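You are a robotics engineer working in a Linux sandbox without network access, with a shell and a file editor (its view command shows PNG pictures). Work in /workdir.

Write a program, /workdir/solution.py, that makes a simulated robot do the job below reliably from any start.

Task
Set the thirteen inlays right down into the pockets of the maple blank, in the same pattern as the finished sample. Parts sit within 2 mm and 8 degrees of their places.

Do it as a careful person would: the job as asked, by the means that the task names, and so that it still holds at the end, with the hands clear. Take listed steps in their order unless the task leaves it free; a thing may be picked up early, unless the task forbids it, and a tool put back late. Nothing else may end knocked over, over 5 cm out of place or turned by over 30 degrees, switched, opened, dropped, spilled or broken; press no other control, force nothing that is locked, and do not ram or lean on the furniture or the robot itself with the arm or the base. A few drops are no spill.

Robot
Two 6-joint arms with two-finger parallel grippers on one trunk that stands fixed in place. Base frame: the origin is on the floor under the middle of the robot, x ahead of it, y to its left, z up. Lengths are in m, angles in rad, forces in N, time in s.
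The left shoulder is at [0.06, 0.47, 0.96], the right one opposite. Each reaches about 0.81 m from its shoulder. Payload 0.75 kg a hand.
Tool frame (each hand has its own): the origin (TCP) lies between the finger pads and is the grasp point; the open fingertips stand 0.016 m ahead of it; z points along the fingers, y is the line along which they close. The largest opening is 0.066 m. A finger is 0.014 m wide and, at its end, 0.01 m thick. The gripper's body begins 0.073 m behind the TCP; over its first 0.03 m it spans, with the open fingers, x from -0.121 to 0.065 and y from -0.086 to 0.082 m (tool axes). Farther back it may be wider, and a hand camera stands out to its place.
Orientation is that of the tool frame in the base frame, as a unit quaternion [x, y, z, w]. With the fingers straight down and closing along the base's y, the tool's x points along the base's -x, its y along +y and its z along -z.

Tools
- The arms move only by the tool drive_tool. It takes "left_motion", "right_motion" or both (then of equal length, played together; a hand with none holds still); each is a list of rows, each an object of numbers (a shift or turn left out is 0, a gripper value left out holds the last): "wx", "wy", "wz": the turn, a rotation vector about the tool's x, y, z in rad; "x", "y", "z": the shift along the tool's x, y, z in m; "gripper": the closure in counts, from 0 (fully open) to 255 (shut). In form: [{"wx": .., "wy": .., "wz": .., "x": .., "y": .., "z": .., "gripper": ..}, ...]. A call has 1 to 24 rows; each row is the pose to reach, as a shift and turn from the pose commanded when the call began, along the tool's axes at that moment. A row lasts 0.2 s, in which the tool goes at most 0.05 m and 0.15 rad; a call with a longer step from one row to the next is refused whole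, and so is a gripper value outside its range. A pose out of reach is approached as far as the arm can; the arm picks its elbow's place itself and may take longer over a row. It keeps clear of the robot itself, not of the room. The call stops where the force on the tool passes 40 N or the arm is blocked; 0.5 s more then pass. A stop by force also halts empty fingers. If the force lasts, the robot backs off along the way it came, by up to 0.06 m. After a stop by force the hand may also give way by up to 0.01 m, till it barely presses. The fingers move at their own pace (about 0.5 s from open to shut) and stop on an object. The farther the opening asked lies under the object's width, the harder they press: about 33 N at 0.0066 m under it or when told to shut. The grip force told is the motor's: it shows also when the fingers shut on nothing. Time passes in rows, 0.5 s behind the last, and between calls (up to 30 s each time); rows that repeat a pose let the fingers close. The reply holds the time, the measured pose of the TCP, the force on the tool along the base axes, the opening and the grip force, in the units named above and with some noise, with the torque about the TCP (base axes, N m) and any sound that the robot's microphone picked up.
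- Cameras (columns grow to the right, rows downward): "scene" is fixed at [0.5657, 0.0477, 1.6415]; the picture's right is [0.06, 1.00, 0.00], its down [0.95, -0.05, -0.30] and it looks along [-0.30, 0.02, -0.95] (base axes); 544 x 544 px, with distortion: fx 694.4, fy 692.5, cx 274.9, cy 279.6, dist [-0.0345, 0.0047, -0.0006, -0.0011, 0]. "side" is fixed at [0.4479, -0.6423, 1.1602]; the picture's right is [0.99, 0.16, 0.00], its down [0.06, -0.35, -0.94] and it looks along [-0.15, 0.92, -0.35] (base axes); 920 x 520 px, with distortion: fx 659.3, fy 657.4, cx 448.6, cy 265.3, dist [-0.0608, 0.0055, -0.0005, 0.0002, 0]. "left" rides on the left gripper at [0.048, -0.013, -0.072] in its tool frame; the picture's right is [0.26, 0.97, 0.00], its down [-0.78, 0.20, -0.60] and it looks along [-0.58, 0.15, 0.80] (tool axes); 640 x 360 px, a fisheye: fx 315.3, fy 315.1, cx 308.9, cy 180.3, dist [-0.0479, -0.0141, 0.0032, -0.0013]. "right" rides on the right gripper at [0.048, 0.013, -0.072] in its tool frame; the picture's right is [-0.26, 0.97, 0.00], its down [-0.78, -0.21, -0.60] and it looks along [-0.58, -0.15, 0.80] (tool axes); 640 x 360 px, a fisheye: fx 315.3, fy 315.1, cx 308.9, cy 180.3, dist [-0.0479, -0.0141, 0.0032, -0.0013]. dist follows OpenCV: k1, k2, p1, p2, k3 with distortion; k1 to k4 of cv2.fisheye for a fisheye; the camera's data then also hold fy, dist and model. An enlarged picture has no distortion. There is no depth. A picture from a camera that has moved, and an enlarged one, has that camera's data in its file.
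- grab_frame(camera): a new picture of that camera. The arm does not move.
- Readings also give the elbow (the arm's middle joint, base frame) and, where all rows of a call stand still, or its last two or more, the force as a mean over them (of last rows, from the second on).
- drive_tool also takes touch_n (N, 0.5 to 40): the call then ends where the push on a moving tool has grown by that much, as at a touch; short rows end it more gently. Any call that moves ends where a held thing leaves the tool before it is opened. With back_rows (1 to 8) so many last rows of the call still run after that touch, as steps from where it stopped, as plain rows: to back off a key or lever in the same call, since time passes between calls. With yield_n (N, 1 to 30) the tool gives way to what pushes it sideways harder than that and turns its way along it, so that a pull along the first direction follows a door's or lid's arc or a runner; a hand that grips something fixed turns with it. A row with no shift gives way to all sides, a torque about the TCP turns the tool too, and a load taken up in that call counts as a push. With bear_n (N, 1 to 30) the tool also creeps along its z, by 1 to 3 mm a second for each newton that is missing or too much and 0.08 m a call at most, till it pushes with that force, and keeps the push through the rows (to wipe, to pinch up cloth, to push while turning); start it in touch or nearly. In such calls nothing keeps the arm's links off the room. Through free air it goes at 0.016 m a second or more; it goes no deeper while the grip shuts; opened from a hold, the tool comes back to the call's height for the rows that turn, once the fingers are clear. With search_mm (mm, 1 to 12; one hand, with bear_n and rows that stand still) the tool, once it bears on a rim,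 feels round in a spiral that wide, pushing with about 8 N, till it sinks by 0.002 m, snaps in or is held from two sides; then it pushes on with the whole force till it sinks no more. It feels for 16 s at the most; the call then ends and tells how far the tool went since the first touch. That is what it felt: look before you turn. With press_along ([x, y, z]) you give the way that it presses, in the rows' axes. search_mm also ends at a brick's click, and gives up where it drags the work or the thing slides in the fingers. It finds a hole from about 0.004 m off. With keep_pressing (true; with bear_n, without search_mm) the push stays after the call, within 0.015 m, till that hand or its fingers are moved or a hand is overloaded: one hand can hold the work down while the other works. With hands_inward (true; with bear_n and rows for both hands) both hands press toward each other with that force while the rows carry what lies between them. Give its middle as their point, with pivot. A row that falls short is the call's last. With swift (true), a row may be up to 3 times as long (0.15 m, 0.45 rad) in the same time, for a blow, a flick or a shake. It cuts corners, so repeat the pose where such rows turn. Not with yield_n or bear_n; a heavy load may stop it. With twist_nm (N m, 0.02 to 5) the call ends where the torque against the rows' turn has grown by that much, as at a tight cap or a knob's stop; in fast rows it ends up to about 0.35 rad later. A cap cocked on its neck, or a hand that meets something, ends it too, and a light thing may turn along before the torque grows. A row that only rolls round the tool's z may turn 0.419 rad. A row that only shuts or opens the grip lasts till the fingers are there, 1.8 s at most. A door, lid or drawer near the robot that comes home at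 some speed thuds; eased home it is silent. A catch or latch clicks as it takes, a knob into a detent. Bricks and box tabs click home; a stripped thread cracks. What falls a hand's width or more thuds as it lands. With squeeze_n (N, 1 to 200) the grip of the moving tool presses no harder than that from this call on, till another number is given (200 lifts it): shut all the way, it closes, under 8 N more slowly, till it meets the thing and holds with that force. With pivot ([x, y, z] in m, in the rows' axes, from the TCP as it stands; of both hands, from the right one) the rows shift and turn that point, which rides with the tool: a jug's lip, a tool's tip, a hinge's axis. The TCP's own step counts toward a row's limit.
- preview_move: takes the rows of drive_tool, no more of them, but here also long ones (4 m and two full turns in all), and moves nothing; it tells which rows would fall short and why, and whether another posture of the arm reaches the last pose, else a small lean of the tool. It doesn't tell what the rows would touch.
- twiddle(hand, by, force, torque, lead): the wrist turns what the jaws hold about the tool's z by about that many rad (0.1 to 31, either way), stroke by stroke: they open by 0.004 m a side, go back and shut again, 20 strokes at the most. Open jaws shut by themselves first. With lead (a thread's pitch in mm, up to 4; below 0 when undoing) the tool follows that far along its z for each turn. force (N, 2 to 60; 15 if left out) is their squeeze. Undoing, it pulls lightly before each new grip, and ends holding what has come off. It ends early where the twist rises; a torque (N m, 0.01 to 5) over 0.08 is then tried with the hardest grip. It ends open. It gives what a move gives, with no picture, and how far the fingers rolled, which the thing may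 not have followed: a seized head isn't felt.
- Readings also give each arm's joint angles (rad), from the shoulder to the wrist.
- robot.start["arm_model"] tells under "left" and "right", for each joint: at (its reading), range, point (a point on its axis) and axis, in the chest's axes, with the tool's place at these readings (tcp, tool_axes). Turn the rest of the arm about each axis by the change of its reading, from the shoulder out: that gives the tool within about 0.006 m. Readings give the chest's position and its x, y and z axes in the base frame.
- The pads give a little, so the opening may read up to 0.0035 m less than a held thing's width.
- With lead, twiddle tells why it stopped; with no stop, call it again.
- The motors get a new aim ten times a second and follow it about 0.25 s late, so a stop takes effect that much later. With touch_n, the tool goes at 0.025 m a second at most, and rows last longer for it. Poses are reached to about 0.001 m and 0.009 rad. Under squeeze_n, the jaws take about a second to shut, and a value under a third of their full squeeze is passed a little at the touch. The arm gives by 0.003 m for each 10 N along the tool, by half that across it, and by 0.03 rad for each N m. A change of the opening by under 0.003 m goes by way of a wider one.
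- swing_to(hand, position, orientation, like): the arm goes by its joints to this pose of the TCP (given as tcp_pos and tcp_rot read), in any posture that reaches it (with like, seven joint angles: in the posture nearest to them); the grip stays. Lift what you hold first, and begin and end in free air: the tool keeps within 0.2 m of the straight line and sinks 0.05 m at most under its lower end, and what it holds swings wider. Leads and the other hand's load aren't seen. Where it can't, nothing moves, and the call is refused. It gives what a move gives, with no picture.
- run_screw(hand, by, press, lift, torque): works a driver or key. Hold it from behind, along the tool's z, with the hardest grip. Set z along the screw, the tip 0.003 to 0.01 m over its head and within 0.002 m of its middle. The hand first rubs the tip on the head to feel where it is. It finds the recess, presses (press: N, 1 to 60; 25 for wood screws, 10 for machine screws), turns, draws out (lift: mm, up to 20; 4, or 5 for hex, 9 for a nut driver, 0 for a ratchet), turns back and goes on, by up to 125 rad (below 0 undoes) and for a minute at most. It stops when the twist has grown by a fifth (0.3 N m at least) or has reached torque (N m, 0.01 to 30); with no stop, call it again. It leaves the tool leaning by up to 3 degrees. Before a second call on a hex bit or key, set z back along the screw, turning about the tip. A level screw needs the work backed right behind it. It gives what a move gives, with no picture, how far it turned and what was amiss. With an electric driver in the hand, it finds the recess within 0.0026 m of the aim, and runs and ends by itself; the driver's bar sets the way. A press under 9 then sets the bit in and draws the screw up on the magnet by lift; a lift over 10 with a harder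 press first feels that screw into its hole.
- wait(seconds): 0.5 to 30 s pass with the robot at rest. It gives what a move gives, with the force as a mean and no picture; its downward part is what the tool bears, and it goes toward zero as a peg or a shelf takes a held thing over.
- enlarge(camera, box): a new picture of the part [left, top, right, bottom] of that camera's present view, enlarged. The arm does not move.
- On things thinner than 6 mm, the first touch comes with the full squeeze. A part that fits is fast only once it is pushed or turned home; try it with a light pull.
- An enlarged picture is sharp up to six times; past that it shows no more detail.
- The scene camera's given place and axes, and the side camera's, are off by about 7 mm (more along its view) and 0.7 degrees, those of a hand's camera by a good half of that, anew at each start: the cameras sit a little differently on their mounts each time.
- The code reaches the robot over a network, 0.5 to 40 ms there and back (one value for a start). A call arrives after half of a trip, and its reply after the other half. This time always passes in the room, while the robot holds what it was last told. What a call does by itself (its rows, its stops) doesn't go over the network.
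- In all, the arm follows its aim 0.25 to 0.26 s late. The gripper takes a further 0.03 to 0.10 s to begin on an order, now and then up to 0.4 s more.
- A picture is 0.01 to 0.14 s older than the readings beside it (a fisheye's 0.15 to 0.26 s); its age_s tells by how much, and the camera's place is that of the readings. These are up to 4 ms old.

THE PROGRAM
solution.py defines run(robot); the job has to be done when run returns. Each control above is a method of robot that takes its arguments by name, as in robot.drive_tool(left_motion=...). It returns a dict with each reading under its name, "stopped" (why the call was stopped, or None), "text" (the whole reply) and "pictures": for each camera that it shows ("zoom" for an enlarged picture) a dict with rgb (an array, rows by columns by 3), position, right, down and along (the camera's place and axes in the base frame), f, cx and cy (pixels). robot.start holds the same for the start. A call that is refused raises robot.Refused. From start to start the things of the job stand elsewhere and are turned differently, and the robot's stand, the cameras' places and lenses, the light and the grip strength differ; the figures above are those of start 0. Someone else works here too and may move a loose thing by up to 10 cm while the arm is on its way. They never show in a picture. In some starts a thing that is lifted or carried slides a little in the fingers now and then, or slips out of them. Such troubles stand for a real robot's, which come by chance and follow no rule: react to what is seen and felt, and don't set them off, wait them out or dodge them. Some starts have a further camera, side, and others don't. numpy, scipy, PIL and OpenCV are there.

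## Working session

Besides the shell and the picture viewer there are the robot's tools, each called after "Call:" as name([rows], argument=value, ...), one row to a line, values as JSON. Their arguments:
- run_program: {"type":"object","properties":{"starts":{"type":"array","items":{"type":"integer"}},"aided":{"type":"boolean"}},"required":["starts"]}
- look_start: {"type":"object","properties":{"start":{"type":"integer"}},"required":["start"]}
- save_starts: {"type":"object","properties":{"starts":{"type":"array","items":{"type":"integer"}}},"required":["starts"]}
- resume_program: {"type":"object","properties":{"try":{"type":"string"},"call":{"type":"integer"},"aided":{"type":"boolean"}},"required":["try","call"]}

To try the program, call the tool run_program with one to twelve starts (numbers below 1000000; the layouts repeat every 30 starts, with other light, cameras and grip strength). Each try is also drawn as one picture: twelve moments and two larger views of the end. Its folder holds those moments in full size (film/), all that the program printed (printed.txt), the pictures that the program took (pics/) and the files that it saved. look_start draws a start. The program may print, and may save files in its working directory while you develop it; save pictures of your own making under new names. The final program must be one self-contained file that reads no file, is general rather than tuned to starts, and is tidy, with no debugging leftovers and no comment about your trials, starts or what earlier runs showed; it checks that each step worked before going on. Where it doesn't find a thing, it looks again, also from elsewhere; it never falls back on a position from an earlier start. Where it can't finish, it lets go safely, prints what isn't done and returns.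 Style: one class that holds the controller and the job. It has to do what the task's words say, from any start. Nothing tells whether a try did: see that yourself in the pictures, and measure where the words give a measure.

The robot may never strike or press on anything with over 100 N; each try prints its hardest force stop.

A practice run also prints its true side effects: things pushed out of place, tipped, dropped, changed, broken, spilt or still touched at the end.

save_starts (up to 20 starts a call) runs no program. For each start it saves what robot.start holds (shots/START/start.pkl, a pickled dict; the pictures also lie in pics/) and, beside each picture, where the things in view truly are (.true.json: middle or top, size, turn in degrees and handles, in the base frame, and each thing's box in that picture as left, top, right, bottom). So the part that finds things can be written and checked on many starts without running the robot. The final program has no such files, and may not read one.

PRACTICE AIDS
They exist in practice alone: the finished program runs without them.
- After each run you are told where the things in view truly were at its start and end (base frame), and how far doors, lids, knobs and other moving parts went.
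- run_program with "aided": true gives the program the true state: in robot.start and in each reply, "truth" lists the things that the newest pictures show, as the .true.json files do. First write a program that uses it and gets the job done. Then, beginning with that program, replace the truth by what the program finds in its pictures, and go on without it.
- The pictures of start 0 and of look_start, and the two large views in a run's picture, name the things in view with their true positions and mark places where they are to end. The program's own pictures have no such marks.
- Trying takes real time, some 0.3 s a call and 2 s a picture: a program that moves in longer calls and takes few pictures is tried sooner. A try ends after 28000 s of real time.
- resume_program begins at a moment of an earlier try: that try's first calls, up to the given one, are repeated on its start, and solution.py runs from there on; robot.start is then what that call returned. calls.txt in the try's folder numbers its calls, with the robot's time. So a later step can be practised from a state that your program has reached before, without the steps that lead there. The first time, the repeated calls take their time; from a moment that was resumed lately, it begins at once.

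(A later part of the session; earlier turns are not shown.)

```bash
cd /workdir; cat t57.py; echo ------; cat t58.py; echo ------; cat t59.py; echo -----; cat t60.py; echo ----; cat exp/none.py; cat mk.sh
```

```text
from t50 import *
import collections
from multiprocessing import Pool
def cases():
    for f in sorted(glob.glob('runs/0[23]*_start*/log.txt')):
        if f<'runs/027': continue
        by=collections.defaultdict(list)
        for l in open(f):
            m=re.search(r' (HOME\??|PROUD|OUT) (\d+) pic (\d+)',l)
            if m: by[int(m.group(3))].append((int(m.group(2)),m.group(1)))
        for n,ps in by.items(): yield f.split('/')[1],n,ps
def prep(c):
    run,n,ps=c
    try:
        j,arm,p=job(run,n); ks=[k for k,_ in ps]; mid=ks[len(ks)//2]
        block(p,j.seated(set(ks)-j.done)); j.require_blank(arm,p,mid,4*MM)
    except Exception as e: return None
    return dict(run=run,n=n,ps=ps,at=p.at,state=j.state[24:].copy(),done=j.done,cols=j.colours,cast=p.cast,bodies=[(next(k for k,s in ALL.items() if s is solid),at) for solid,at in p.bodies])
ALL={**SOLIDS,**{i:s for i,(_,s) in enumerate(FINGERS)}}
def restore(c):
    j=InlaySetter(R); j.colours=c['cols']; j.state[24:]=c['state']; j.done=c['done']
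    p,_,_=kpic(c['run'],c['n']); p.at=c['at']; p.cast=c['cast']; block(p,[(ALL[k],at) for k,at in c['bodies']])
    return j,p
if __name__=='__main__':
    C=list(cases()); print(len(C))
    with Pool(2) as P: out=[x for x in P.map(prep,C,8) if x]
    pickle.dump(out,open('judge2.pkl','wb')); print(len(out))
------
from t57 import *
def guesses(shape):
    out=[]
    for axis in (0,1):
        angle=min(np.arctan2(POCKET_DEPTH,np.ptp(OUTLINES[shape][:,1-axis])),18*DEG)
        out+=[in_pocket(shape,np.eye(3)[axis]*s*angle) for s in (1,-1)]
    return out+[shift(0,0,3*MM)]
def ev(c):
    j,p=restore(c); res=[]
    for k,lab in c['ps']:
        seat,(colour,shape),bodies=j.seat(k),j.kind(k),p.bodies
        v=j.judge(p,k)
        p.bodies=[(s,a) for s,a in bodies if np.linalg.norm(a[:3,3]-seat[:3,3])>5*MM]+j.seated(j.done-{k})
        var=scatter([0.5*MM,0.5*MM,3*MM],[5*DEG,5*DEG,2*DEG]); inl=Record(colour=colour,shape=shape)
        fits=[refit_inlay(p,inl,seat,var,3*MM,BLANK_HEIGHT+1*MM)]+[refit_inlay(p,inl,seat@g,var,0,BLANK_HEIGHT+1*MM) for g in guesses(shape)]
        p.bodies=bodies
        rows=[]
        for f in fits:
            inner=(f.hits[~f.edges.rim].mean() if (~f.edges.rim).any() else np.nan) if f.count else np.nan
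            rows.append(np.r_[f.merit,f.support,f.count,inner,gap(seat,f.pose)])
        res.append(dict(run=c['run'],n=c['n'],k=k,lab=lab,kind=(colour,shape),home=v.home,sure=v.surely_home,rows=np.array(rows),eye=carry(inverse(seat),p.at[:3,3])))
    return res
if __name__=='__main__':
    C=pickle.load(open('judge2.pkl','rb'))
    with Pool(2) as P: out=sum(P.map(ev,C,8),[])
    pickle.dump(out,open('judge2_ev.pkl','wb')); print(len(out))
------
from dev import *
E=pickle.load(open('judge2_ev.pkl','rb')); print(len(E))
H=[e for e in E if e['home']]; print('home',len(H),'sure',sum(e['sure'] for e in H))
L=[]
for e in H:
    r=e['rows']; off=(np.abs(r[:,6])>1.5*MM)|(np.linalg.norm(r[:,7:9],axis=1)>5*DEG)
    best_home=r[~off,0].max(); 
    if off.any():
        k=np.flatnonzero(off)[r[off,0].argmax()]; d=(r[k,0]-r[0,0])/r[0,2]
    else: k=0; d=-1
    L.append((d,e,k,(r[k,0]-best_home)/r[0,2]))
L.sort(key=lambda x:-x[0])
for d,e,k,d2 in L[:30]:
    r=e['rows']; print('%.2f %.2f'%(d,d2),e['run'],e['n'],e['k'],*e['kind'],e['lab'],'sure' if e['sure'] else '','s%.2f inner%.2f'%(r[0,1],r[0,3]),'->',k,'s%.2f inner%.2f'%(r[k,1],r[k,3]),show(r[k,4:]))
print(np.percentile([x[0] for x in L],[50,90,99]))
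s=np.array([e['rows'][0,1] for e in H]); print(np.percentile(s,[0.5,1,2,5,10,50]))
for kind in sorted({e['kind'] for e in H}): print(kind,np.percentile([e['rows'][0,1] for e in H if e['kind']==kind],[1,5,10,50]),np.nanpercentile([e['rows'][0,3] for e in H if e['kind']==kind],[1,5,10,50]))
-----
from dev import *
import re
E=pickle.load(open('judge2_ev.pkl','rb'))
H=[e for e in E if e['home']]
print('low inner among home')
for e in sorted(H,key=lambda e:np.nan_to_num(e['rows'][0,3]))[:12]:
    r=e['rows']; print(e['run'],e['n'],e['k'],*e['kind'],e['lab'],'s%.2f inner%.2f'%(r[0,1],r[0,3]),show(r[0,4:]))
print('not home, natural runs')
for e in E:
    if not e['home'] and e['run'][:3] not in ('029','030'):
        r=e['rows']; sc=r[:,1]+0.4*np.nan_to_num(r[:,3]); k=sc.argmax()
        print(e['run'][:3],e['run'][9:],e['n'],e['k'],*e['kind'],e['lab'],'s%.2f i%.2f'%(r[0,1],r[0,3]),'z%.1f t%.0f'%(r[0,6]*1e3,np.linalg.norm(r[0,7:])/DEG),'->',k,'s%.2f i%.2f'%(r[k,1],r[k,3]),re.sub(' +',' ',show(r[k,4:])) if r[k,1]>0.8 else '')
----

#!/bin/bash
cd /workdir
printf '%s\n' "$(for f in src/*.py; do cat $f; echo; echo; done; [ -n "$1" ] && cat exp/devhead.py "$@")" > solution.py
```

```bash
cd /workdir; sed -n 150,416p src/c_vision.py; cat src/b_things.py
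```

```text
        edges = some(edges, inside(coarse, project(coarse, edges.points), 0))
        edges = some(edges, slice(None, None, 1 + len(edges.points) // 120))
        if len(edges.points) < 8:
            continue
        clear, _ = edge_strength(coarse, project(coarse, edges.points)[:, None] + offsets,
                                 edge_normals(coarse, edges), edges.brighter)
        scores = clear.mean(0) * (1 - 0.1 * (offsets ** 2).sum(1) / steps[0] ** 2)
        if scores.max() > best_score:
            best_score, best = scores.max(), shift(offsets[scores.argmax()] * depth / coarse.f, 0) @ guess
    return best


def plan_view(picture, image, frame, half, step):
    """The image as it would look straight down on the plane z = 0 of frame; rows run along x, columns along y."""
    x, y = (np.arange(-h, h + step / 2, step) for h in half)
    seen = inverse(picture.at) @ frame
    lens = np.array([[picture.f, 0, picture.centre[0]], [0, picture.f, picture.centre[1]], [0, 0, 1]])
    warp = lens @ seen[:3, [0, 1, 3]] @ np.array([[0, step, x[0]], [step, 0, y[0]], [0, 0, 1]])
    return cv2.warpPerspective(image, warp, (len(y), len(x)), flags=cv2.INTER_LINEAR | cv2.WARP_INVERSE_MAP)


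def blank_template(step):
    """Bright wood with dark pockets, as weights that sum to nothing."""
    fine = 0.25 * MM
    half = np.ceil(BLANK_TOP.max(0) / step) * step - 2 * step
    size = np.round((2 * half + step) / step).astype(int)
    image = np.ones(size * int(round(step / fine)), np.float32)
    for shape, at in POCKETS:
        outline = OUTLINES[shape] @ at[:2, :2].T + at[:2, 3]
        cv2.fillPoly(image, [np.round((outline + half + step / 2) / fine)[:, ::-1].astype(np.int32)], 0)
    image = cv2.resize(image, size[::-1].tolist(), interpolation=cv2.INTER_AREA)
    return image - image.mean()


def contrast(picture, size):
    """How much brighter each pixel is than its surroundings, clipped."""
    light = picture.lab[..., 0]
    out = np.clip((cv2.GaussianBlur(light, (0, 0), size / 8) - cv2.GaussianBlur(light, (0, 0), size)) / 12, -1, 1)
    return out * picture.free


def match_row(picture, image, frame, search, turns, step=2 * MM, template=blank_template(2 * MM)):
    """The best match for the row of pockets in the plane of frame, within search of it and for these turns."""
    half = (np.array(template.shape) - 1) / 2 * step + np.round(np.array(search) / step) * step
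    image, matches = image.astype(np.float32), []
    for turned in (frame @ about('z', angle) for angle in turns):
        scores = cv2.matchTemplate(plan_view(picture, image, turned, half, step), template, cv2.TM_CCORR)
        best = np.array(np.unravel_index(scores.argmax(), scores.shape)) - (np.array(scores.shape) - 1) / 2
        matches.append((scores.max() / np.abs(template).sum(), turned @ shift(best * step, 0)))
    return max(matches, key=lambda match: match[0])


def block(picture, bodies):
    """Notes bodies, pairs of a solid and its pose, that stand in the way of the view."""
    mask = picture.free.astype(np.uint8)
    for solid, at in bodies:
        hull = cv2.convexHull(np.clip(pixels(picture, carry(at, solid.corners)), -1e4, 1e4).astype(np.int32))
        cv2.fillConvexPoly(mask, hull, 0)
        cv2.polylines(mask, [hull], True, 0, 1 + int(picture.f * 0.015))
    picture.bodies, picture.free = picture.bodies + bodies, mask > 0


# ---------------------------------------------------------------- telling inlays in a picture

COLOURS = ('red', 'black', 'teal', 'purple')
# The middle and the half width of each hue, and the levels of brightness at which patches are sought.
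HUES = {'red': (-4 * DEG, 19 * DEG), 'purple': (42 * DEG, 25 * DEG), 'teal': (180 * DEG, 30 * DEG)}
BLACK_BANDS = [(0, 0.85), (0, 0.72), (0, 0.5), (0, 0.33), (0.3, 0.85), (0.3, 0.72), (0.3, 0.55)]
COLOUR_BANDS = [(low, np.inf) for low in (0, 0.4, 0.52, 0.64, 0.76, 0.88)]
GREY, MAPLE, MAPLE_FROM_ABOVE = np.array([[0.02, -0.04], [0.075, -0.25], [0.05, -0.16]])
BARE_WOOD = np.array([(x, y, 0) for x in (-15, 15) for y in range(-150, 151, 10)]) * MM


def colour_cast(pictures, blank, maple):
    """How a camera shifts the tones, by its pictures of the blank's top face, whose true tones are given."""
    tones = [maple]
    for picture in pictures:
        spots = pixels(picture, carry(blank, BARE_WOOD))
        shown = inside(picture, spots) & (sample(picture.free.astype(np.float32), spots) > 0.9)
        tones += list(sample(picture.tones, spots)[shown])
    return np.median(tones, 0) - maple


def paint(picture, colour, dark=0.85):
    """From 0 to 1, how much each pixel has the colour, glare or not; black is grey and darker than that share."""
    warm, cool = cv2.split(picture.tones - np.float32(picture.cast + GREY))
    if colour == 'black':
        breadth = 0.14 + 2.5 * np.clip(0.3 - picture.light, 0, 0.12)
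        margin = np.minimum(breadth - np.hypot(warm - 0.02, cool + 0.02), 0.5 * np.log(dark / picture.light))
    else:
        hue, breadth = HUES[colour]
        along, across = warm * np.cos(hue) + cool * np.sin(hue), cool * np.cos(hue) - warm * np.sin(hue)
        margin = np.minimum(along - 0.08, along * np.tan(breadth) - np.abs(across))
    return np.clip(0.5 + margin / 0.05, 0, 1).astype(np.float32)


def blobs(picture, colour, grain):
    """The sharp outlines of the patches of a colour that are at least grain pixels thick and touch no border.

    They are sought at several levels of brightness, to part a thing from its shadow, its mirror image and the ground.
    """
    coloured, light, found = (paint(picture, colour) > 0.5) & picture.free, picture.light, []
    disc, speck = (cv2.getStructuringElement(cv2.MORPH_ELLIPSE, (int(size) | 1,) * 2) for size in (grain, grain / 3))
    sharp = cv2.dilate(np.linalg.norm(np.dstack([picture.slope_x, picture.slope_y]), axis=-1), speck) > 1
    for low, high in BLACK_BANDS if colour == 'black' else COLOUR_BANDS:
        mask = (coloured & (low < light) & (light < high)).astype(np.uint8)
        mask = cv2.morphologyEx(cv2.morphologyEx(mask, cv2.MORPH_CLOSE, speck), cv2.MORPH_OPEN, disc)
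        outlines, tree = cv2.findContours(mask, cv2.RETR_CCOMP, cv2.CHAIN_APPROX_NONE)
        for outline, links in zip(outlines, tree[0] if outlines else ()):
            x, y = outline[:, 0].T
            extent = (outline[:, 0] @ ring(1, 8).T).max(0)
            if (links[3] < 0 and inside(picture, outline, 0).all() and sharp[y, x].mean() > 0.6
                    and all(np.abs(extent - other).max() > grain / 3 for other, _ in found)):
                found.append((extent, outline[:, 0].astype(np.float32)))
    return [outline for _, outline in found]


def upper_corners(solid, turns):
    """Which corners belong to a face that looks upward; only those faces show their own colour."""
    on_face = solid.corners @ solid.normals.T > solid.levels - solid.radius - 1e-6
    upward = turns[..., 2, :] @ solid.normals.T
    return (upward >= np.minimum(0.55, upward.max(-1, keepdims=True))) @ on_face.T


def attitudes(shape):
    """The turns in which an inlay may lie: on one of its faces, or leaning on something."""
    solid, is_round = SOLIDS[shape], shape == 'dot'
    faces = [-UP] + [np.r_[normal, 0] for normal in side_normals(OUTLINES[shape])[:1 if is_round else None]]
    leans = [[np.sin(tilt) * np.cos(way), np.sin(tilt) * np.sin(way), -np.cos(tilt)]
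             for tilt in np.arange(15, 80, 12) * DEG
             for way in np.linspace(0, 2 * np.pi, 1 if is_round else int(24 * np.sin(tilt)), endpoint=False)]
    downs = np.array(faces + leans)
    tips = Rotation.from_rotvec(unit(np.cross(downs, -UP)) * np.arccos(-downs[:, 2:])).as_matrix()
    spins = Rotation.from_rotvec(np.arange(36)[:, None] * UP * np.pi / 18).as_matrix()
    turns = (spins @ tips[:, None]).reshape(-1, 3, 3)
    return Record(turns=turns, resting=np.repeat(np.arange(len(downs)) < len(faces), len(spins)),
                  corners=np.einsum('kij,cj->cki', turns, solid.corners), upper=upper_corners(solid, turns).T)


ATTITUDES = {shape: attitudes(shape) for shape in OUTLINES}
AROUND = unit([way for way in itertools.product((-1, 0, 1), repeat=3) if any(way)])


def propped(shape, turns, downhill):
    """In which attitudes an inlay has tipped over an edge in this direction, and has a face on that edge."""
    if downhill is None or not downhill.any():
        return np.zeros(turns.shape[:-2], bool)
    forward, aside, upward = (way @ turns @ SOLIDS[shape].normals.T for way in (downhill, np.cross(UP, downhill), UP))
    return ((forward < -0.1) & (np.abs(aside) < 0.15) & (upward < -0.7)).any(-1)


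def guesses_for(picture, outline, place, shape, downhill):
    """Poses near place in which the inlay, or its upper faces, would have about this outline in the picture."""
    seen, ways, lying = carry(inverse(picture.at), place), ring(1, 20), ATTITUDES[shape]
    directions = ways @ pixel_steps(picture, np.tile(seen, (3, 1)), picture.at[:3, :3]).T
    lengths = np.linalg.norm(directions, axis=1)
    reaches = (((outline - project(picture, seen)) @ ways.T).max(0) + 0.5) / lengths - 0.4 * MM
    directions /= lengths[:, None]
    extents, guesses = lying.corners @ directions.T, []
    tipped_over = propped(shape, lying.turns, downhill) & ~lying.resting
    odd_toll = 0.15 * MM if downhill is None else 0.6 * MM
    for extent in (extents.max(0), np.where(lying.upper[..., None], extents, -1).max(0)):
        shifts = (reaches - extent) @ np.linalg.pinv(directions, 1e-3).T
        misses = reaches - extent - shifts @ directions.T
        costs = np.sqrt(misses.var(1) + 0.4 * misses.mean(1) ** 2)
        for group, toll in ((lying.resting, 0), (tipped_over, 0), (~lying.resting & ~tipped_over, odd_toll)):
            among, kept = np.flatnonzero(group), []
            for k in among[np.argsort(costs[among])[:60]]:
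                form = (lying.corners[:, k] @ AROUND.T).max(0)
                if len(kept) < 3 and all(np.abs(form - other).max() > 2 * MM for other in kept):
                    kept.append(form)
                    guesses.append(Record(shape=shape, at=pose(lying.turns[k], place + shifts[k]),
                                          resting=lying.resting[k], cost=costs[k] + toll))
    return guesses


def in_frame(matrix, rotation):
    """The information or variance of a pose, turned from the outer axes into the axes of that pose."""
    both = np.kron(np.eye(2), rotation)
    return both.T @ matrix @ both


def fit_inlay(picture, shape, guess, prior, tint, reach=0.0, bottom=-np.inf):
    """Fits an inlay whose pose in the base frame is known to within reach, by its edges above the height bottom."""
    solid, camera, bodies = SOLIDS[shape], picture.at, picture.bodies

    def edges_for(at):
        edges = visible_edges(solid, inverse(at)[:3, 3])
        points = carry(camera @ at, edges.points)
        return some(edges, ~hidden(points, camera[:3, 3], bodies) & (points[:, 2] > bottom))

    centre = inverse(camera) @ guess
    start = slide(picture, [centre], edges_for, reach) if reach else centre
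    fit = fit_pose(picture, start, edges_for, prior, [2 * MM, 1 * MM, 0.5 * MM], centre)
    fit.pose, fit.coloured, fit.merit = camera @ fit.at, 0.0, -np.inf
    if fit.count:
        upper = carry(fit.pose, solid.corners[upper_corners(solid, fit.pose[:3, :3])])
        upper = np.vstack([upper.mean(0) + share * (upper - upper.mean(0)) for share in (0.25, 0.5, 0.75)])
        upper = upper[~hidden(upper, camera[:3, 3], bodies)]
        beside = carry(fit.pose, (fit.edges.points + 1.2 * MM * fit.edges.outward)[fit.edges.rim])
        fit.coloured = sample(tint, pixels(picture, upper)).mean() if len(upper) else 0.5
        fit.merit = fit.evidence + fit.count * 0.5 * (fit.coloured - 1 - sample(tint, pixels(picture, beside)).mean())
    return fit


def along_view(picture, at):
    """The variance of a fitted pose along the line of sight, where only its apparent size tells."""
    ray = np.r_[unit(carry(inverse(at), picture.at[:3, 3])), 0, 0, 0]
    return np.outer(ray, ray) * (2.5 * MM) ** 2


def refit_inlay(picture, inlay, guess, variance, reach, bottom=-np.inf):
    """Fits an inlay again and weighs the fit against the guess; the variances are in the inlay's frame."""
    prior = np.linalg.inv(variance + 4 * along_view(picture, guess))
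    fit = fit_inlay(picture, inlay.shape, guess, prior, paint(picture, inlay.colour), reach, bottom)
    noise = (np.linalg.inv(fit.information + spread(0.05, 0.5)) + along_view(picture, fit.pose)
             + scatter(0.15 * MM, 1 * DEG))
    gain = variance @ np.linalg.inv(variance + noise)
    fit.pose, fit.variance = guess @ untwist(gain @ twist(inverse(guess) @ fit.pose)), variance - gain @ variance
    return fit


def silhouette(picture, inlay):
    return cv2.convexHull(pixels(picture, carry(inlay.pose, SOLIDS[inlay.shape].corners)).astype(np.float32))


def overlap(one, other):
    return cv2.intersectConvexConvex(one, other)[0] / min(cv2.contourArea(one), cv2.contourArea(other))


def oddness(shape, at, resting, downhill):
    """How unlikely it is that an inlay lies so: on end, or leaning where there is nothing to lean on."""
    leaning_cost = 0.06 if downhill is None else 0.4 * (not propped(shape, at[:3, :3], downhill))
    return 0.2 + leaning_cost * (not resting) + 0.06 * max((at[2, 3] - lowest(shape, at)) / MM - 8, 0)


def find_inlays(picture, kinds, ground):
    """The inlays of these kinds, pairs of colour and shape, that a picture shows.

    ground(pixel) tells where the middle of an inlay seen at that pixel would be, or None for places to pass over,
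    and in which direction the ground steps down there: zero where it is even, None where it may lean any way.
    """
    middle = on_plane(picture, np.array(picture.rgb.shape[1::-1]) / 2, TABLE)
    scale, found = picture.f / carry(inverse(picture.at), middle)[2], []
    for colour in sorted({colour for colour, _ in kinds}):
        tint = paint(picture, colour)
        for outline in blobs(picture, colour, 3 * MM * scale):
            place, downhill = ground((outline.min(0) + outline.max(0)) / 2)
            if place is None:
                continue
            size = np.sqrt(cv2.contourArea(outline)) * carry(inverse(picture.at), place)[2] / picture.f
            guesses = [guess for kind, shape in kinds if kind == colour and 6.5 * MM < size < 40 * MM
                       for guess in guesses_for(picture, outline, place, shape, downhill)]
            guesses.sort(key=lambda guess: guess.cost)
            for guess in guesses[:12]:
                if guess.cost < min(2 * guesses[0].cost + 0.6 * MM, 2 * MM):
                    tilt = 0.3 * DEG if guess.resting else 10 * DEG
                    prior = spread([20 * MM, 20 * MM, 3 * MM], [tilt, tilt, 10 * DEG])
                    fit = fit_inlay(picture, guess.shape, guess.at, in_frame(prior, guess.at[:3, :3]), tint)
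                    fit.merit -= fit.count * oddness(guess.shape, fit.pose, guess.resting, downhill)
                    if fit.support > 0.55 and fit.coloured > 0.5 and fit.merit > -0.45 * fit.count:
                        found.append(Record(**vars(fit), colour=colour, shape=guess.shape, resting=guess.resting))
    best = []
    for inlay in sorted(found, key=lambda inlay: -inlay.merit):
        if all(overlap(silhouette(picture, inlay), silhouette(picture, other)) < 0.4 for other in best):
            best.append(inlay)
    return best
# ---------------------------------------------------------------- the things of the job

TABLE, BOARD_HEIGHT, BLANK_HEIGHT, SAMPLE_HEIGHT = 0.740, 0.747, 0.788, 0.808
THICKNESS = 13 * MM
OUTLINES = {
    'dot': ring(6 * MM),
    'bar': rectangle(11 * MM, 4 * MM),
    'diamond': np.array([[9, 0], [0, 14], [-9, 0], [0, -14]]) * MM,
    'lozenge': np.array([[11, -7], [11, 7], [0, 16], [-11, 7], [-11, -7], [0, -16]]) * MM,
    'arrow': np.array([[7, -13], [7, 3], [0, 13], [-7, 3], [-7, -13]]) * MM,
}
SOLIDS = {shape: prism(outline, -THICKNESS / 2, THICKNESS / 2, 0.4 * MM) if shape == 'dot' else
          prism(grown(outline, -0.1 * MM), -THICKNESS / 2, THICKNESS / 2, 0.85 * MM)
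          for shape, outline in OUTLINES.items()}
HALF_ROW = [('dot', 29), ('bar', 46), ('diamond', 71), ('bar', 96), ('dot', 113), ('arrow', 139)]
POCKETS = ([(shape, shift(0, -y * MM, 0) @ about('z', np.pi)) for shape, y in HALF_ROW[::-1]]
           + [('lozenge', pose())] + [(shape, shift(0, y * MM, 0)) for shape, y in HALF_ROW])
POCKET_PLAY = 0.3 * MM
POCKET_DEPTH = 5 * MM
BLANK_TOP = rectangle(19 * MM, 165 * MM)
POCKET_EDGES = [placed(flat_edges(grown(OUTLINES[shape], POCKET_PLAY), 1, 0.03 * MM), at) for shape, at in POCKETS]
BLANK_EDGES = flat_edges(BLANK_TOP, 0, 0.1 * MM, 2 * MM)
BASE_EDGES = placed(flat_edges(rectangle(26.3 * MM, 186 * MM), 0, 0.4 * MM, 2 * MM), shift(0, 0, -38 * MM))
BLANK_EDGES.rim[:], BASE_EDGES.rim[:] = False, False
BLANK_BODY = prism(rectangle(19 * MM, 186 * MM), -38 * MM, 0, step=1.0)
BLANK_BASE = prism(rectangle(27 * MM, 186 * MM), TABLE - BLANK_HEIGHT, -38 * MM, step=1.0)
SEATS = [at @ shift(0, 0, THICKNESS / 2 - POCKET_DEPTH) for _, at in POCKETS]
SAMPLE_BODY = prism(rectangle(24 * MM, 170 * MM), TABLE - SAMPLE_HEIGHT, 0, step=1.0)
BOARD_OUTLINE = rectangle(41 * MM, 180 * MM)
# What else is on the bench (a tray, a vice with a cue, things at the back): spans in x and y from the blank, and top.
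NEIGHBOURS = [prism(rectangle(np.ptp(xs) / 2, np.ptp(ys) / 2) + np.mean([xs, ys], 1), TABLE - BLANK_HEIGHT,
                    top - BLANK_HEIGHT, step=1.0)
              for xs, ys, top in (((-0.17, -0.01), (0.255, 0.56), 0.752), ((-0.17, -0.01), (0.268, 0.56), 0.8),
                                  ((0.003, 0.075), (0.213, 0.56), 0.775), ((0.015, 0.075), (0.25, 0.56), 0.85),
                                  ((0.19, 0.39), (0, 0.6), 0.95))]


def lowest(shape, poses):
    """The height of an inlay's lowest point."""
    solid = SOLIDS[shape]
    return (poses[..., 2, :3] @ solid.corners.T).min(-1) + poses[..., 2, 3] - solid.radius
```

```bash
cd /workdir; sed -n 1,150p src/c_vision.py; cat exp/devhead.py; cat t50.py; grep -n "def in_pocket" -A14 src/*.py; grep -n "def foot" -A5 src/*.py
```

```text
# ---------------------------------------------------------------- pictures

def developed(rgb, f, centre, at):
    """A pinhole picture with its colours in Lab and their gradients.

    Its tones are red and blue over green, as logarithms; its light is the brightness as a share of white.
    """
    lab = cv2.GaussianBlur(cv2.cvtColor(rgb.astype(np.float32) / 255, cv2.COLOR_RGB2Lab), (0, 0), 0.8)
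    soft = cv2.GaussianBlur(rgb.astype(np.float32), (0, 0), 1.0) + 10
    light = np.maximum.reduce(cv2.split(soft))
    return Record(rgb=rgb, lab=lab, f=f, centre=centre, at=at, bodies=[], free=rgb.any(-1), cast=np.zeros(2),
                  tones=np.log(soft[..., ::2] / soft[..., 1:2]), light=light / np.percentile(light[::8, ::8], 97),
                  slope_x=cv2.Sobel(lab, -1, 1, 0, scale=0.125), slope_y=cv2.Sobel(lab, -1, 0, 1, scale=0.125))


def camera_pose(shot):
    return pose(Rotation.from_matrix(np.c_[shot['right'], shot['down'], shot['along']]).as_matrix(), shot['position'])


def as_picture(shot):
    return developed(shot['rgb'], shot['f'], np.array([shot['cx'], shot['cy']]) - 0.5, camera_pose(shot))


def stitched(shots):
    """One picture from several enlargements of the same view."""
    f = min(shot['f'] for shot in shots)
    corners = np.array([(np.array([(0, 0), shot['rgb'].shape[1::-1]]) - [shot['cx'], shot['cy']]) * f / shot['f']
                        for shot in shots])
    origin = corners[:, 0].min(0)
    size = np.ceil(corners[:, 1].max(0) - origin).astype(int)
    rgb = np.zeros((size[1], size[0], 3), np.uint8)
    for shot, corner in zip(shots, corners[:, 0]):
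        scale = f / shot['f']
        warp = np.c_[np.eye(2) * scale, corner - origin + (scale - 1) / 2]
        cv2.warpAffine(shot['rgb'], warp, size.tolist(), rgb, borderMode=cv2.BORDER_TRANSPARENT)
    return developed(rgb, f, -origin - 0.5, camera_pose(shots[0]))


def coarser(picture, f):
    scale = min(1.0, f / picture.f)
    rgb = cv2.resize(picture.rgb, None, fx=scale, fy=scale, interpolation=cv2.INTER_AREA)
    return developed(rgb, picture.f * scale, (picture.centre + 0.5) * scale - 0.5, picture.at)


def project(picture, seen):
    """Pixels of points that are given in the camera's frame."""
    return picture.f * seen[..., :2] / np.maximum(seen[..., 2:], 1e-4) + picture.centre


def pixels(picture, points):
    return project(picture, carry(inverse(picture.at), points))


def on_plane(picture, pixel, height):
    ray = np.concatenate([(pixel - picture.centre) / picture.f, np.ones_like(pixel[..., :1])], -1)
    ray = ray @ picture.at[:3, :3].T
    return picture.at[:3, 3] + ray * (height - picture.at[2, 3]) / ray[..., 2:]


def inside(picture, pixel, border=3):
    return ((pixel > border) & (pixel < np.array(picture.rgb.shape[1::-1]) - 1 - border)).all(-1)


def sample(image, pixel):
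    grid = np.clip(pixel, -1e4, 1e4).astype(np.float32).reshape(len(pixel), -1, 2)
    values = cv2.remap(image, grid, None, cv2.INTER_LINEAR, borderMode=cv2.BORDER_REPLICATE)
    return values.reshape(pixel.shape[:-1] + image.shape[2:])


def pixel_steps(picture, seen, directions):
    return picture.f * (directions[:, :2] - seen[:, :2] * directions[:, 2:] / seen[:, 2:]) / seen[:, 2:]


def edge_normals(picture, edges):
    """Unit normals in the picture, pointing outward, of edges given in the camera's frame."""
    along = unit(pixel_steps(picture, edges.points, edges.tangents))
    normals = np.c_[along[:, 1], -along[:, 0]]
    outward = (normals * pixel_steps(picture, edges.points, edges.outward)).sum(1)
    return normals * np.where(outward < 0, -1, 1)[:, None]


def edge_strength(picture, pixel, normals, brighter):
    """How clearly, from 0 to 1, and how steeply the colour changes along the normals at these pixels."""
    dx, dy = sample(picture.slope_x, pixel), sample(picture.slope_y, pixel)
    nx, ny = normals[:, None, :1], normals[:, None, 1:]
    across, along = dx * nx + dy * ny, dx * ny - dy * nx
    steep = np.linalg.norm(across, axis=-1) * (across[..., 0] * brighter[:, None] >= 0)
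    net = np.maximum(steep - np.linalg.norm(along, axis=-1), 0) ** 2
    return net / (net + 1.0), steep


def fit_pose(picture, guess, edges_for, prior, reaches, centre=None):
    """Fits a model's edges to a picture, starting from its guessed pose in the camera's frame.

    edges_for(pose) gives the visible edges in the model's frame. prior is the information on the pose round
    centre (or the guess), in the model's frame. Each of reaches is one round's search width. The result holds the
    pose, the information that the picture gave, and the share of the edge points that lie on an edge.
    """
    centre = guess if centre is None else centre
    fit = Record(at=guess, information=np.zeros((6, 6)), support=0.0, count=0, evidence=0.0)
    for reach in reaches:
        edges = edges_for(fit.at)
        edges = some(edges, inside(picture, project(picture, carry(fit.at, edges.points))))
        if len(edges.points) < 8:
            return Record(at=guess, information=np.zeros((6, 6)), support=0.0, count=0, evidence=0.0)
        seen = placed(edges, fit.at)
        start, normals = project(picture, seen.points), edge_normals(picture, seen)
        scale = picture.f / seen.points[:, 2]
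        width = int(np.clip(reach * np.median(scale), 4, 70))
        offsets = np.arange(-width - 1, width + 2.0)
        places = start[:, None] + offsets[:, None] * normals[:, None]
        clear, steep = edge_strength(picture, places, normals, edges.brighter)
        before, here, after = steep[:, :-2], steep[:, 1:-1], steep[:, 2:]
        peaks = clear[:, 1:-1] * ((here > before) & (here >= after))
        best = np.argsort(-peaks * here, axis=1)[:, :5]
        found = offsets[1:-1] + np.clip(0.5 * (after - before) / np.maximum(2 * here - before - after, 1e-6), -1, 1)
        found, peaks = np.take_along_axis(found, best, 1), np.take_along_axis(peaks, best, 1)
        noise = np.hypot(0.6, edges.blur * scale)
        lengths = np.linalg.norm(np.cross(seen.tangents, unit(seen.points)), axis=1)
        for slack in width * np.array([0.5, 0.35, 0.25, 0.17, 0.12, 0.08, 0.05]):
            points = carry(fit.at, edges.points)
            misses = found - ((project(picture, points) - start) * normals).sum(1)[:, None]
            sd = np.hypot(noise, slack)
            shares = peaks * np.exp(-0.5 * (misses / (1.5 * sd[:, None])) ** 2)
            total = shares.sum(1)
            miss = (shares * misses).sum(1) / (total + 1e-12)
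            weight = lengths * total / (total + 0.25) / sd ** 2 / 4
            pull = np.c_[normals, -(normals * points[:, :2]).sum(1) / points[:, 2]] * picture.f / points[:, 2:]
            pull = pull @ fit.at[:3, :3]
            rows = np.c_[pull, np.cross(edges.points, pull)]
            fit.information = rows.T @ (rows * weight[:, None])
            away = twist(inverse(centre) @ fit.at)
            fit.at = fit.at @ untwist(np.linalg.solve(fit.information + prior, rows.T @ (weight * miss) - prior @ away))
        fit.edges, fit.hits = edges, (peaks * np.exp(-0.5 * (misses / (2 * noise[:, None])) ** 2)).max(1)
        fit.count = lengths[edges.rim].sum()
        fit.support = (fit.hits * lengths)[edges.rim].sum() / max(fit.count, 1)
        fit.evidence = ((fit.hits - np.where(edges.rim, 0.45, 0.3)) * lengths).sum()
    return fit


def slide(picture, guesses, edges_for, reach, grain=0.4 * MM):
    """The best of the guessed poses, in the camera's frame, each moved by up to reach across the view."""
    depth = max(guesses[0][2, 3], 0.05)
    coarse = coarser(picture, depth / grain)
    steps = np.arange(-np.ceil(reach * coarse.f / depth), reach * coarse.f / depth + 1)
    offsets = np.stack(np.meshgrid(steps, steps), -1).reshape(-1, 2)
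    best_score, best = 0.0, guesses[0]
    for guess in guesses:
        edges = placed(edges_for(guess), guess)
        edges = some(edges, inside(coarse, project(coarse, edges.points), 0))
# ======================================================================= development hooks
import pickle, time, functools, traceback, os
np.set_printoptions(precision=4,suppress=True,linewidth=200)
def show(six): return '[%s |%s]'%(' '.join('%.1f'%x for x in six[:3]*1000),' '.join('%.1f'%x for x in six[3:]/DEG))
def mm(v): return '(%s)'%' '.join('%.1f'%x for x in np.asarray(v)*1000)
CALLS=open('calls.pkl','wb'); LOG=open('log.txt','w'); G=Record(n=0,clock=0,calls=0,job=None,pic=None,reply=None)
def say(*a): print('%4d %5.0f'%(G.calls,G.clock),*a,file=LOG,flush=True)
def overlay(p,f,good=(0,255,0)):
    if not hasattr(p,'im') or not hasattr(f,'edges'): return
    for q,h in zip(project(p,carry(f.at,f.edges.points)),f.hits):
        if np.abs(q).max()<5000: cv2.circle(p.im,tuple(np.round(q*16).astype(int)),12,good if h>0.4 else (255,0,255),-1,cv2.LINE_AA,4)
    cv2.imwrite('v%03d.jpg'%p.n,p.im)
def keep(p,**more):
    G.n+=1; p.n=G.n; G.pic=p; j=G.job
    pickle.dump(dict(rgb=cv2.imencode('.png',p.rgb)[1],f=p.f,centre=p.centre,at=p.at,blank=j.blank,board=j.board,bench=j.bench,sample=j.sample,done=set(j.done),call=G.calls,**more),open('k%03d.pkl'%p.n,'wb'))
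    p.im=np.clip(255*(p.rgb[:,:,::-1]/255.)**0.7,0,255).astype(np.uint8); cv2.imwrite('v%03d.jpg'%p.n,p.im)
def tilt_of(T): return np.degrees(np.arccos(min(1,abs(T[2,2]))))
def told(x): return '%s %s %s t%.0f y%.0f s%.2f'%(x.colour,x.shape,mm(x.pose[:3,3]),tilt_of(x.pose),np.degrees(np.arctan2(x.pose[1,0],x.pose[0,0])),x.support)
class Spy:
    def __init__(s,robot): s.r=robot; s.start=robot.start; s.Refused=robot.Refused
    def __getattr__(s,name):
        def call(**k):
            r=getattr(s.r,name)(**k); G.calls+=1; G.clock=r.get('clock',G.clock); G.reply=r
            for side,arm in G.job.arms.items() if G.job else ():
                if side+'_joint angles' in r and (side+'_motion' in k or k.get('camera')==side or k.get('hand')==side):
                    import sys; fr=sys._getframe(1); names=[]
                    while fr and len(names)<4:
                        if fr.f_code.co_name not in ('new','send','follow','<genexpr>'): names.append(fr.f_code.co_name)
                        fr=fr.f_back
                    q=np.array(r[side+'_joint angles'])[[0,1,3,4,5,6]]*JOINT_SIGNS[side]
                    pickle.dump(dict(n=G.calls,t=G.clock,name=name,who=names,side=side,q=q,F=r[side+'_ft_force'],T=r[side+'_ft_torque'],o=r[side+'_opening'],rows=k.get(side+'_motion'),cmd0=arm.command,hand=moved(hand_at(side,q+G.job.state[arm.zeros]),G.job.state[arm.flex]),stopped=r.get('stopped')),CALLS); CALLS.flush()
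            if r.get('stopped') or 'search_mm' in k:
                say('  !',name,r.get('stopped'),[l for l in r['text'].split('\n') if not l.startswith(('left','right','chest','clock','stopped'))])
            elif name=='drive_tool':
                x=[l for l in r['text'].split('\n') if l.strip() and not l.startswith(('left','right','chest','clock','stopped'))]
                if x: say('  ~',x)
            return r
        return call
def after(owner,name):
    def deco(hook):
        old=owner[name] if isinstance(owner,dict) else getattr(owner,name)
        def new(*a,**k):
            out=old(*a,**k); hook(out,*a,**k); return out
        owner.__setitem__(name,new) if isinstance(owner,dict) else setattr(owner,name,new)
    return deco
J=InlaySetter
@after(J,'look')
def _(p,s,arm,target,width): keep(p,arm={k:v for k,v in vars(arm).items() if k!='lens'})
@after(J,'overview')
def _(p,s): keep(p,arm={}); say('overview pic',p.n,'cast',p.cast)
@after(globals(),'fit_pose')
def _(f,p,*a,**k): G.fit=f; G.fits=getattr(G,'fits',[])[-4:]+[f]
@after(globals(),'refit_inlay')
def _(f,p,inlay,guess,*a,**k): f.guess=guess; G.refits=getattr(G,'refits',[])[-20:]+[f]
@after(J,'find_own_fingertips')
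def _(ok,s,arm): overlay(G.pic,G.fit); say('fingertips',arm.side,ok,'%.2f'%G.fit.support,show(gap(CAMERA_MOUNTS[arm.side],arm.mount)))
@after(J,'learn')
def _(o,s,arm,spot,surprise,information): G.surprise=surprise
@after(J,'fit_blank')
def _(ok,s,arm,p,pocket,*a,**k): G.fit=G.fit if len(G.fits)<5 else max(G.fits,key=lambda f:f.evidence); overlay(p,G.fit,(255,255,0)); say('   blank pic',p.n,pocket,ok,'s%.2f n%d'%(G.fit.support,G.fit.count),show(G.surprise) if ok else '')
_fb=J.fit_blank
def fit_blank(*a,**k): G.fits=[]; return _fb(*a,**k)
J.fit_blank=fit_blank
@after(J,'calibrate')
def _(o,s,arm): say('calibrated',arm.side,'cast',s.casts[arm.side],s.state[arm.zeros]/DEG,'blank',s.state[24:])
@after(J,'read_sample')
def _(o,s,p): say('sample',p.n,''.join((c or '?')[0] for c in s.colours),None if s.sample is None else twist(s.sample)[[0,1,5]])
@after(J,'note_inlays')
def _(found,s,p,*a):
    for f in found: overlay(p,f); say('   found pic',p.n,told(f))
@after(J,'plan')
def _(p,s,inlay,pocket):
    say('plan',pocket,told(inlay),'cost %.1f'%p.cost,*((p.arm.side,'w%.0f'%(p.width*1e3),'slant %.0f>%.0f'%(slant(p.hand)/DEG,slant(p.end@p.grasp)/DEG),'roll %.0f'%np.degrees(np.arcsin(p.hand[2,1])),'seat' if p.goal.pocket is not None else 'rest %s t%.0f'%(mm(p.end[:3,3]),tilt_of(p.end))) if np.isfinite(p.cost) else ()))
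_track=J.refit_loose
def track(s,arm,picture,inlay,reach):
    G.refits=[]
    try: return _track(s,arm,picture,inlay,reach)
    finally: f=max(G.refits,key=lambda f:f.merit); overlay(G.pic,f); say('   track pic',G.pic.n,'s%.2f c%.2f n%d'%(f.support,f.coloured,f.count),show(gap(f.guess,f.pose)),'z %.1f'%(f.pose[2,3]*1e3))
J.refit_loose=track
@after(J,'set_fingers')
def _(o,s,arm,opening,**k): say('   fingers %.1f -> %.1f'%(opening*1e3,arm.opening*1e3),'hand',mm(s.hand(arm)[:3,3]))
_held=J.refit_held
def refit_held(s,arm,p):
    before=arm.held.at; G.refits=[]; ok=_held(s,arm,p); H=s.hand(arm)@arm.held.at
    f=min(G.refits,key=lambda f:np.abs(f.pose-H).max()); overlay(p,f)
    say('   held pic',p.n,ok,'s%.2f c%.2f n%d'%(f.support,f.coloured,f.count),'first' if f is G.refits[0] else 'SLID(%.2f)'%G.refits[0].support,show(gap(before,arm.held.at)),'o%.1f'%(arm.opening*1e3)); return ok
J.refit_held=refit_held
@after(J,'sight_pocket')
def _(off,s,arm,pocket,reach,clear=True): say('  off' if clear else '  RESULT',mm(off if clear else G.R@off),'tilt %.1f'%tilt_of(s.hand(arm)@arm.held.at),'q',arm.joints.round(2))
@after(J,'judge')
def _(ok,s,p,pocket): f=G.refits[-1]; overlay(p,f); say('  '+('HOME' if ok.surely_home else 'HOME?' if ok.home else 'PROUD' if ok.proud else 'OUT'),pocket,'pic',p.n,'s%.2f c%.2f n%d'%(f.support,f.coloured,f.count),show(gap(f.guess,f.pose)))
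@after(J,'press_home')
def _(o,s,pocket,at): say('  PRESSED',pocket,mm(foot(at)-foot(s.seat(pocket))))
@after(J,'enter')
def _(o,s,arm,way,hook,aim):
    seat=s.seat(way.goal.pocket); out=outward(arm.side,seat); o=out@seat[:3,:3]; G.R=np.array([out,np.cross(UP,out),UP])
    say('  ENTER',arm.held.shape,way.goal.pocket,arm.side,'sl%.0f'%(slant(s.hand(arm))/DEG),'tilt%.0f'%(np.linalg.norm(hook.tilt)/DEG),'wend%.0f'%(np.linalg.norm(way.goal.tilt)/DEG),'down%.0f pull%.0f'%tuple(np.degrees(np.arccos(-unit(v)@o)) for v in (hook.down,hook.pull)),'aim',mm(G.R@aim),'F',(G.R@G.reply[arm.side+'_ft_force']).round(0))
@after(J,'press')
def _(o,s,arm,hand,depths,sway=0,drag=0): say('  PRESS sway%.1f'%(sway*1e3))
@after(J,'order_pockets')
def _(o,s): say('order',s.earlier)
@after(J,'assume_blank')
def _(o,s,at): say('assume blank',twist(at)[[0,1,5]])
@after(J,'survey')
def _(o,s,p): say('survey',len(s.loose),'lacking',s.lacking())
@after(J,'search')
def _(o,s): say('SEARCHED',s.searches,len(s.loose),'lacking',s.lacking())
def note(s,trouble): say('MISHAP',trouble); print('M%d'%G.calls,trouble)
J.note=note
def run(robot):
    G.job=J(Spy(robot)); t0=time.process_time()
    try: G.job.run()
    except Exception: say(traceback.format_exc()); raise
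    say('END cpu %.0f'%(time.process_time()-t0))
@after(J,'clearing')
def _(p,s,inlay): say('clearing',inlay.shape,mm(inlay.pose[:3,3]),'t%.0f'%tilt_of(inlay.pose),'cost %.1f'%p.cost,*((p.arm.side,'w%.0f'%(p.width*1e3),'slant %.0f'%(slant(p.hand)/DEG),'roll %.0f'%np.degrees(np.arcsin(p.hand[2,1])),'t%.0f'%tilt_of(p.end)) if np.isfinite(p.cost) else ()))
from dev import *
import re
class R: start=pickle.load(open(f'/workdir/shots/22/start.pkl','rb'))
def ctx(run):
    casts={}; zeros={}; cols=None
    for l in open(f'runs/{run}/log.txt'):
        m=re.search(r'calibrated (\w+) cast \[\s*(\S+)\s+(\S+)\s*\] \[(.*?)\]',l)
        if m: casts[m.group(1)]=np.array([float(m.group(2)),float(m.group(3))]); zeros[m.group(1)]=np.array(m.group(4).split(),float)*DEG
        m=re.search(r'sample \d+ (\w{13}) ',l)
        if m: cols=[dict(r='red',b='black',t='teal',p='purple')[c] for c in m.group(1)]
    return casts,zeros,cols
def job(run,n):
    casts,zeros,cols=ctx(run)
    j=InlaySetter(R); j.colours=cols
    p,a,d=kpic(run,n); j.state[24:]=twist(d['blank'])[[0,1,5]]; j.bench=d['bench']; j.board=d['board']; j.sample=d['sample']; j.done=d['done']; j.loose=[]
    for s in SIDES: j.state[j.arms[s].zeros]=zeros[s]
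    arm=j.arms[a.side]; arm.mount=a.mount; arm.joints=a.joints; arm.opening=a.opening
    H=p.at@inverse(a.mount); j.state[arm.flex]=gap(hand_at(a.side,a.joints+j.state[arm.zeros]),H)
    j.variance[:]=0; j.variance[arm.flex,arm.flex]=np.diag(FLEX_SD**2)*4; j.doubt_blank(1*MM,.3*DEG)
    p.cast=casts[a.side]; block(p,fingers(H,a.opening))
    return j,arm,p
if __name__=='__main__':
    j,arm,p=job('029_start296',176)
    x,=j.note_inlays(p)
    print('blank',twist(j.blank)[[0,1,5]],'bench',twist(j.bench)[[0,1,5]],'rel',carry(inverse(j.bench),x.pose[:3,3]),'sample',carry(inverse(j.bench),j.sample[:3,3]))
    def desc(p): return '%.1f'%p.cost+(' %s w%.0f sl%.0f'%(p.arm.side,p.width*1e3,slant(p.hand)/DEG) if np.isfinite(p.cost) else '')
    print('all',desc(j.clearing(x)))
    keep=list(NEIGHBOURS)
    for k in range(len(keep)):
        NEIGHBOURS[:]=keep[:k]+keep[k+1:]; print('without',k,desc(j.clearing(x)))
    NEIGHBOURS[:]=keep
    s=j.sample; j.sample=None; print('no sample',desc(j.clearing(x))); j.sample=s
    for d in (-18,-32,-45):
        j.state[24]+=d*MM; print('slide',d,desc(j.clearing(x))); j.state[24]-=d*MM
    for d in (-18,-32):
        j.state[25]+=d*MM; print('slide y',d,desc(j.clearing(x))); j.state[25]-=d*MM
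src/e_plan.py:177:def in_pocket(shape, tilt, aside=np.zeros(3), height=0.0):
src/e_plan.py-178-    """An inlay's pose in the frame of its seat: tilted, shifted aside, and this high over the pocket's floor."""
src/e_plan.py-179-    return laid(shape, shift(aside - 5 * MM * UP) @ turn(tilt) @ shift(5 * MM * UP), height - THICKNESS / 2)
src/e_plan.py-180-
src/e_plan.py-181-
src/e_plan.py-182-def way_in(shape, hook, last_tilt, aim, rows=np.arange(23)):
src/e_plan.py-183-    """The poses, in the frame of its seat, through which an inlay is led into its pocket.
src/e_plan.py-184-
src/e_plan.py-185-    It comes down tilted, dips one corner into the pocket, draws that against the walls and is righted there.
src/e_plan.py-186-    Meanwhile it is led off by aim, because the soft arm slides outward when it bears on something.
src/e_plan.py-187-    """
src/e_plan.py-188-    shares = np.interp(rows, [1, 7, 19], [1.5, 1.2, 0])
src/e_plan.py-189-    pulls = np.interp(rows, [7, 12, 18, 21], [-1.2, 2.5, 2.5, 0]) * MM
src/e_plan.py-190-    leads = np.interp(rows, [5, 7, 18, 21], [0, 1, 1, 0])
src/e_plan.py-191-    heights = np.interp(rows, [1, 5, 7, 12, 19], [12, 5, 1.5, 1.5, -2]) * MM
src/e_plan.py:105:def foot(at):
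src/e_plan.py-106-    """The middle of the lower face of an inlay that stands about upright."""
src/e_plan.py-107-    return at[:3, 3] - THICKNESS / 2 * np.sign(at[2, 2]) * at[:3, 2]
src/e_plan.py-108-
src/e_plan.py-109-
src/e_plan.py-110-def slant(hands):
```

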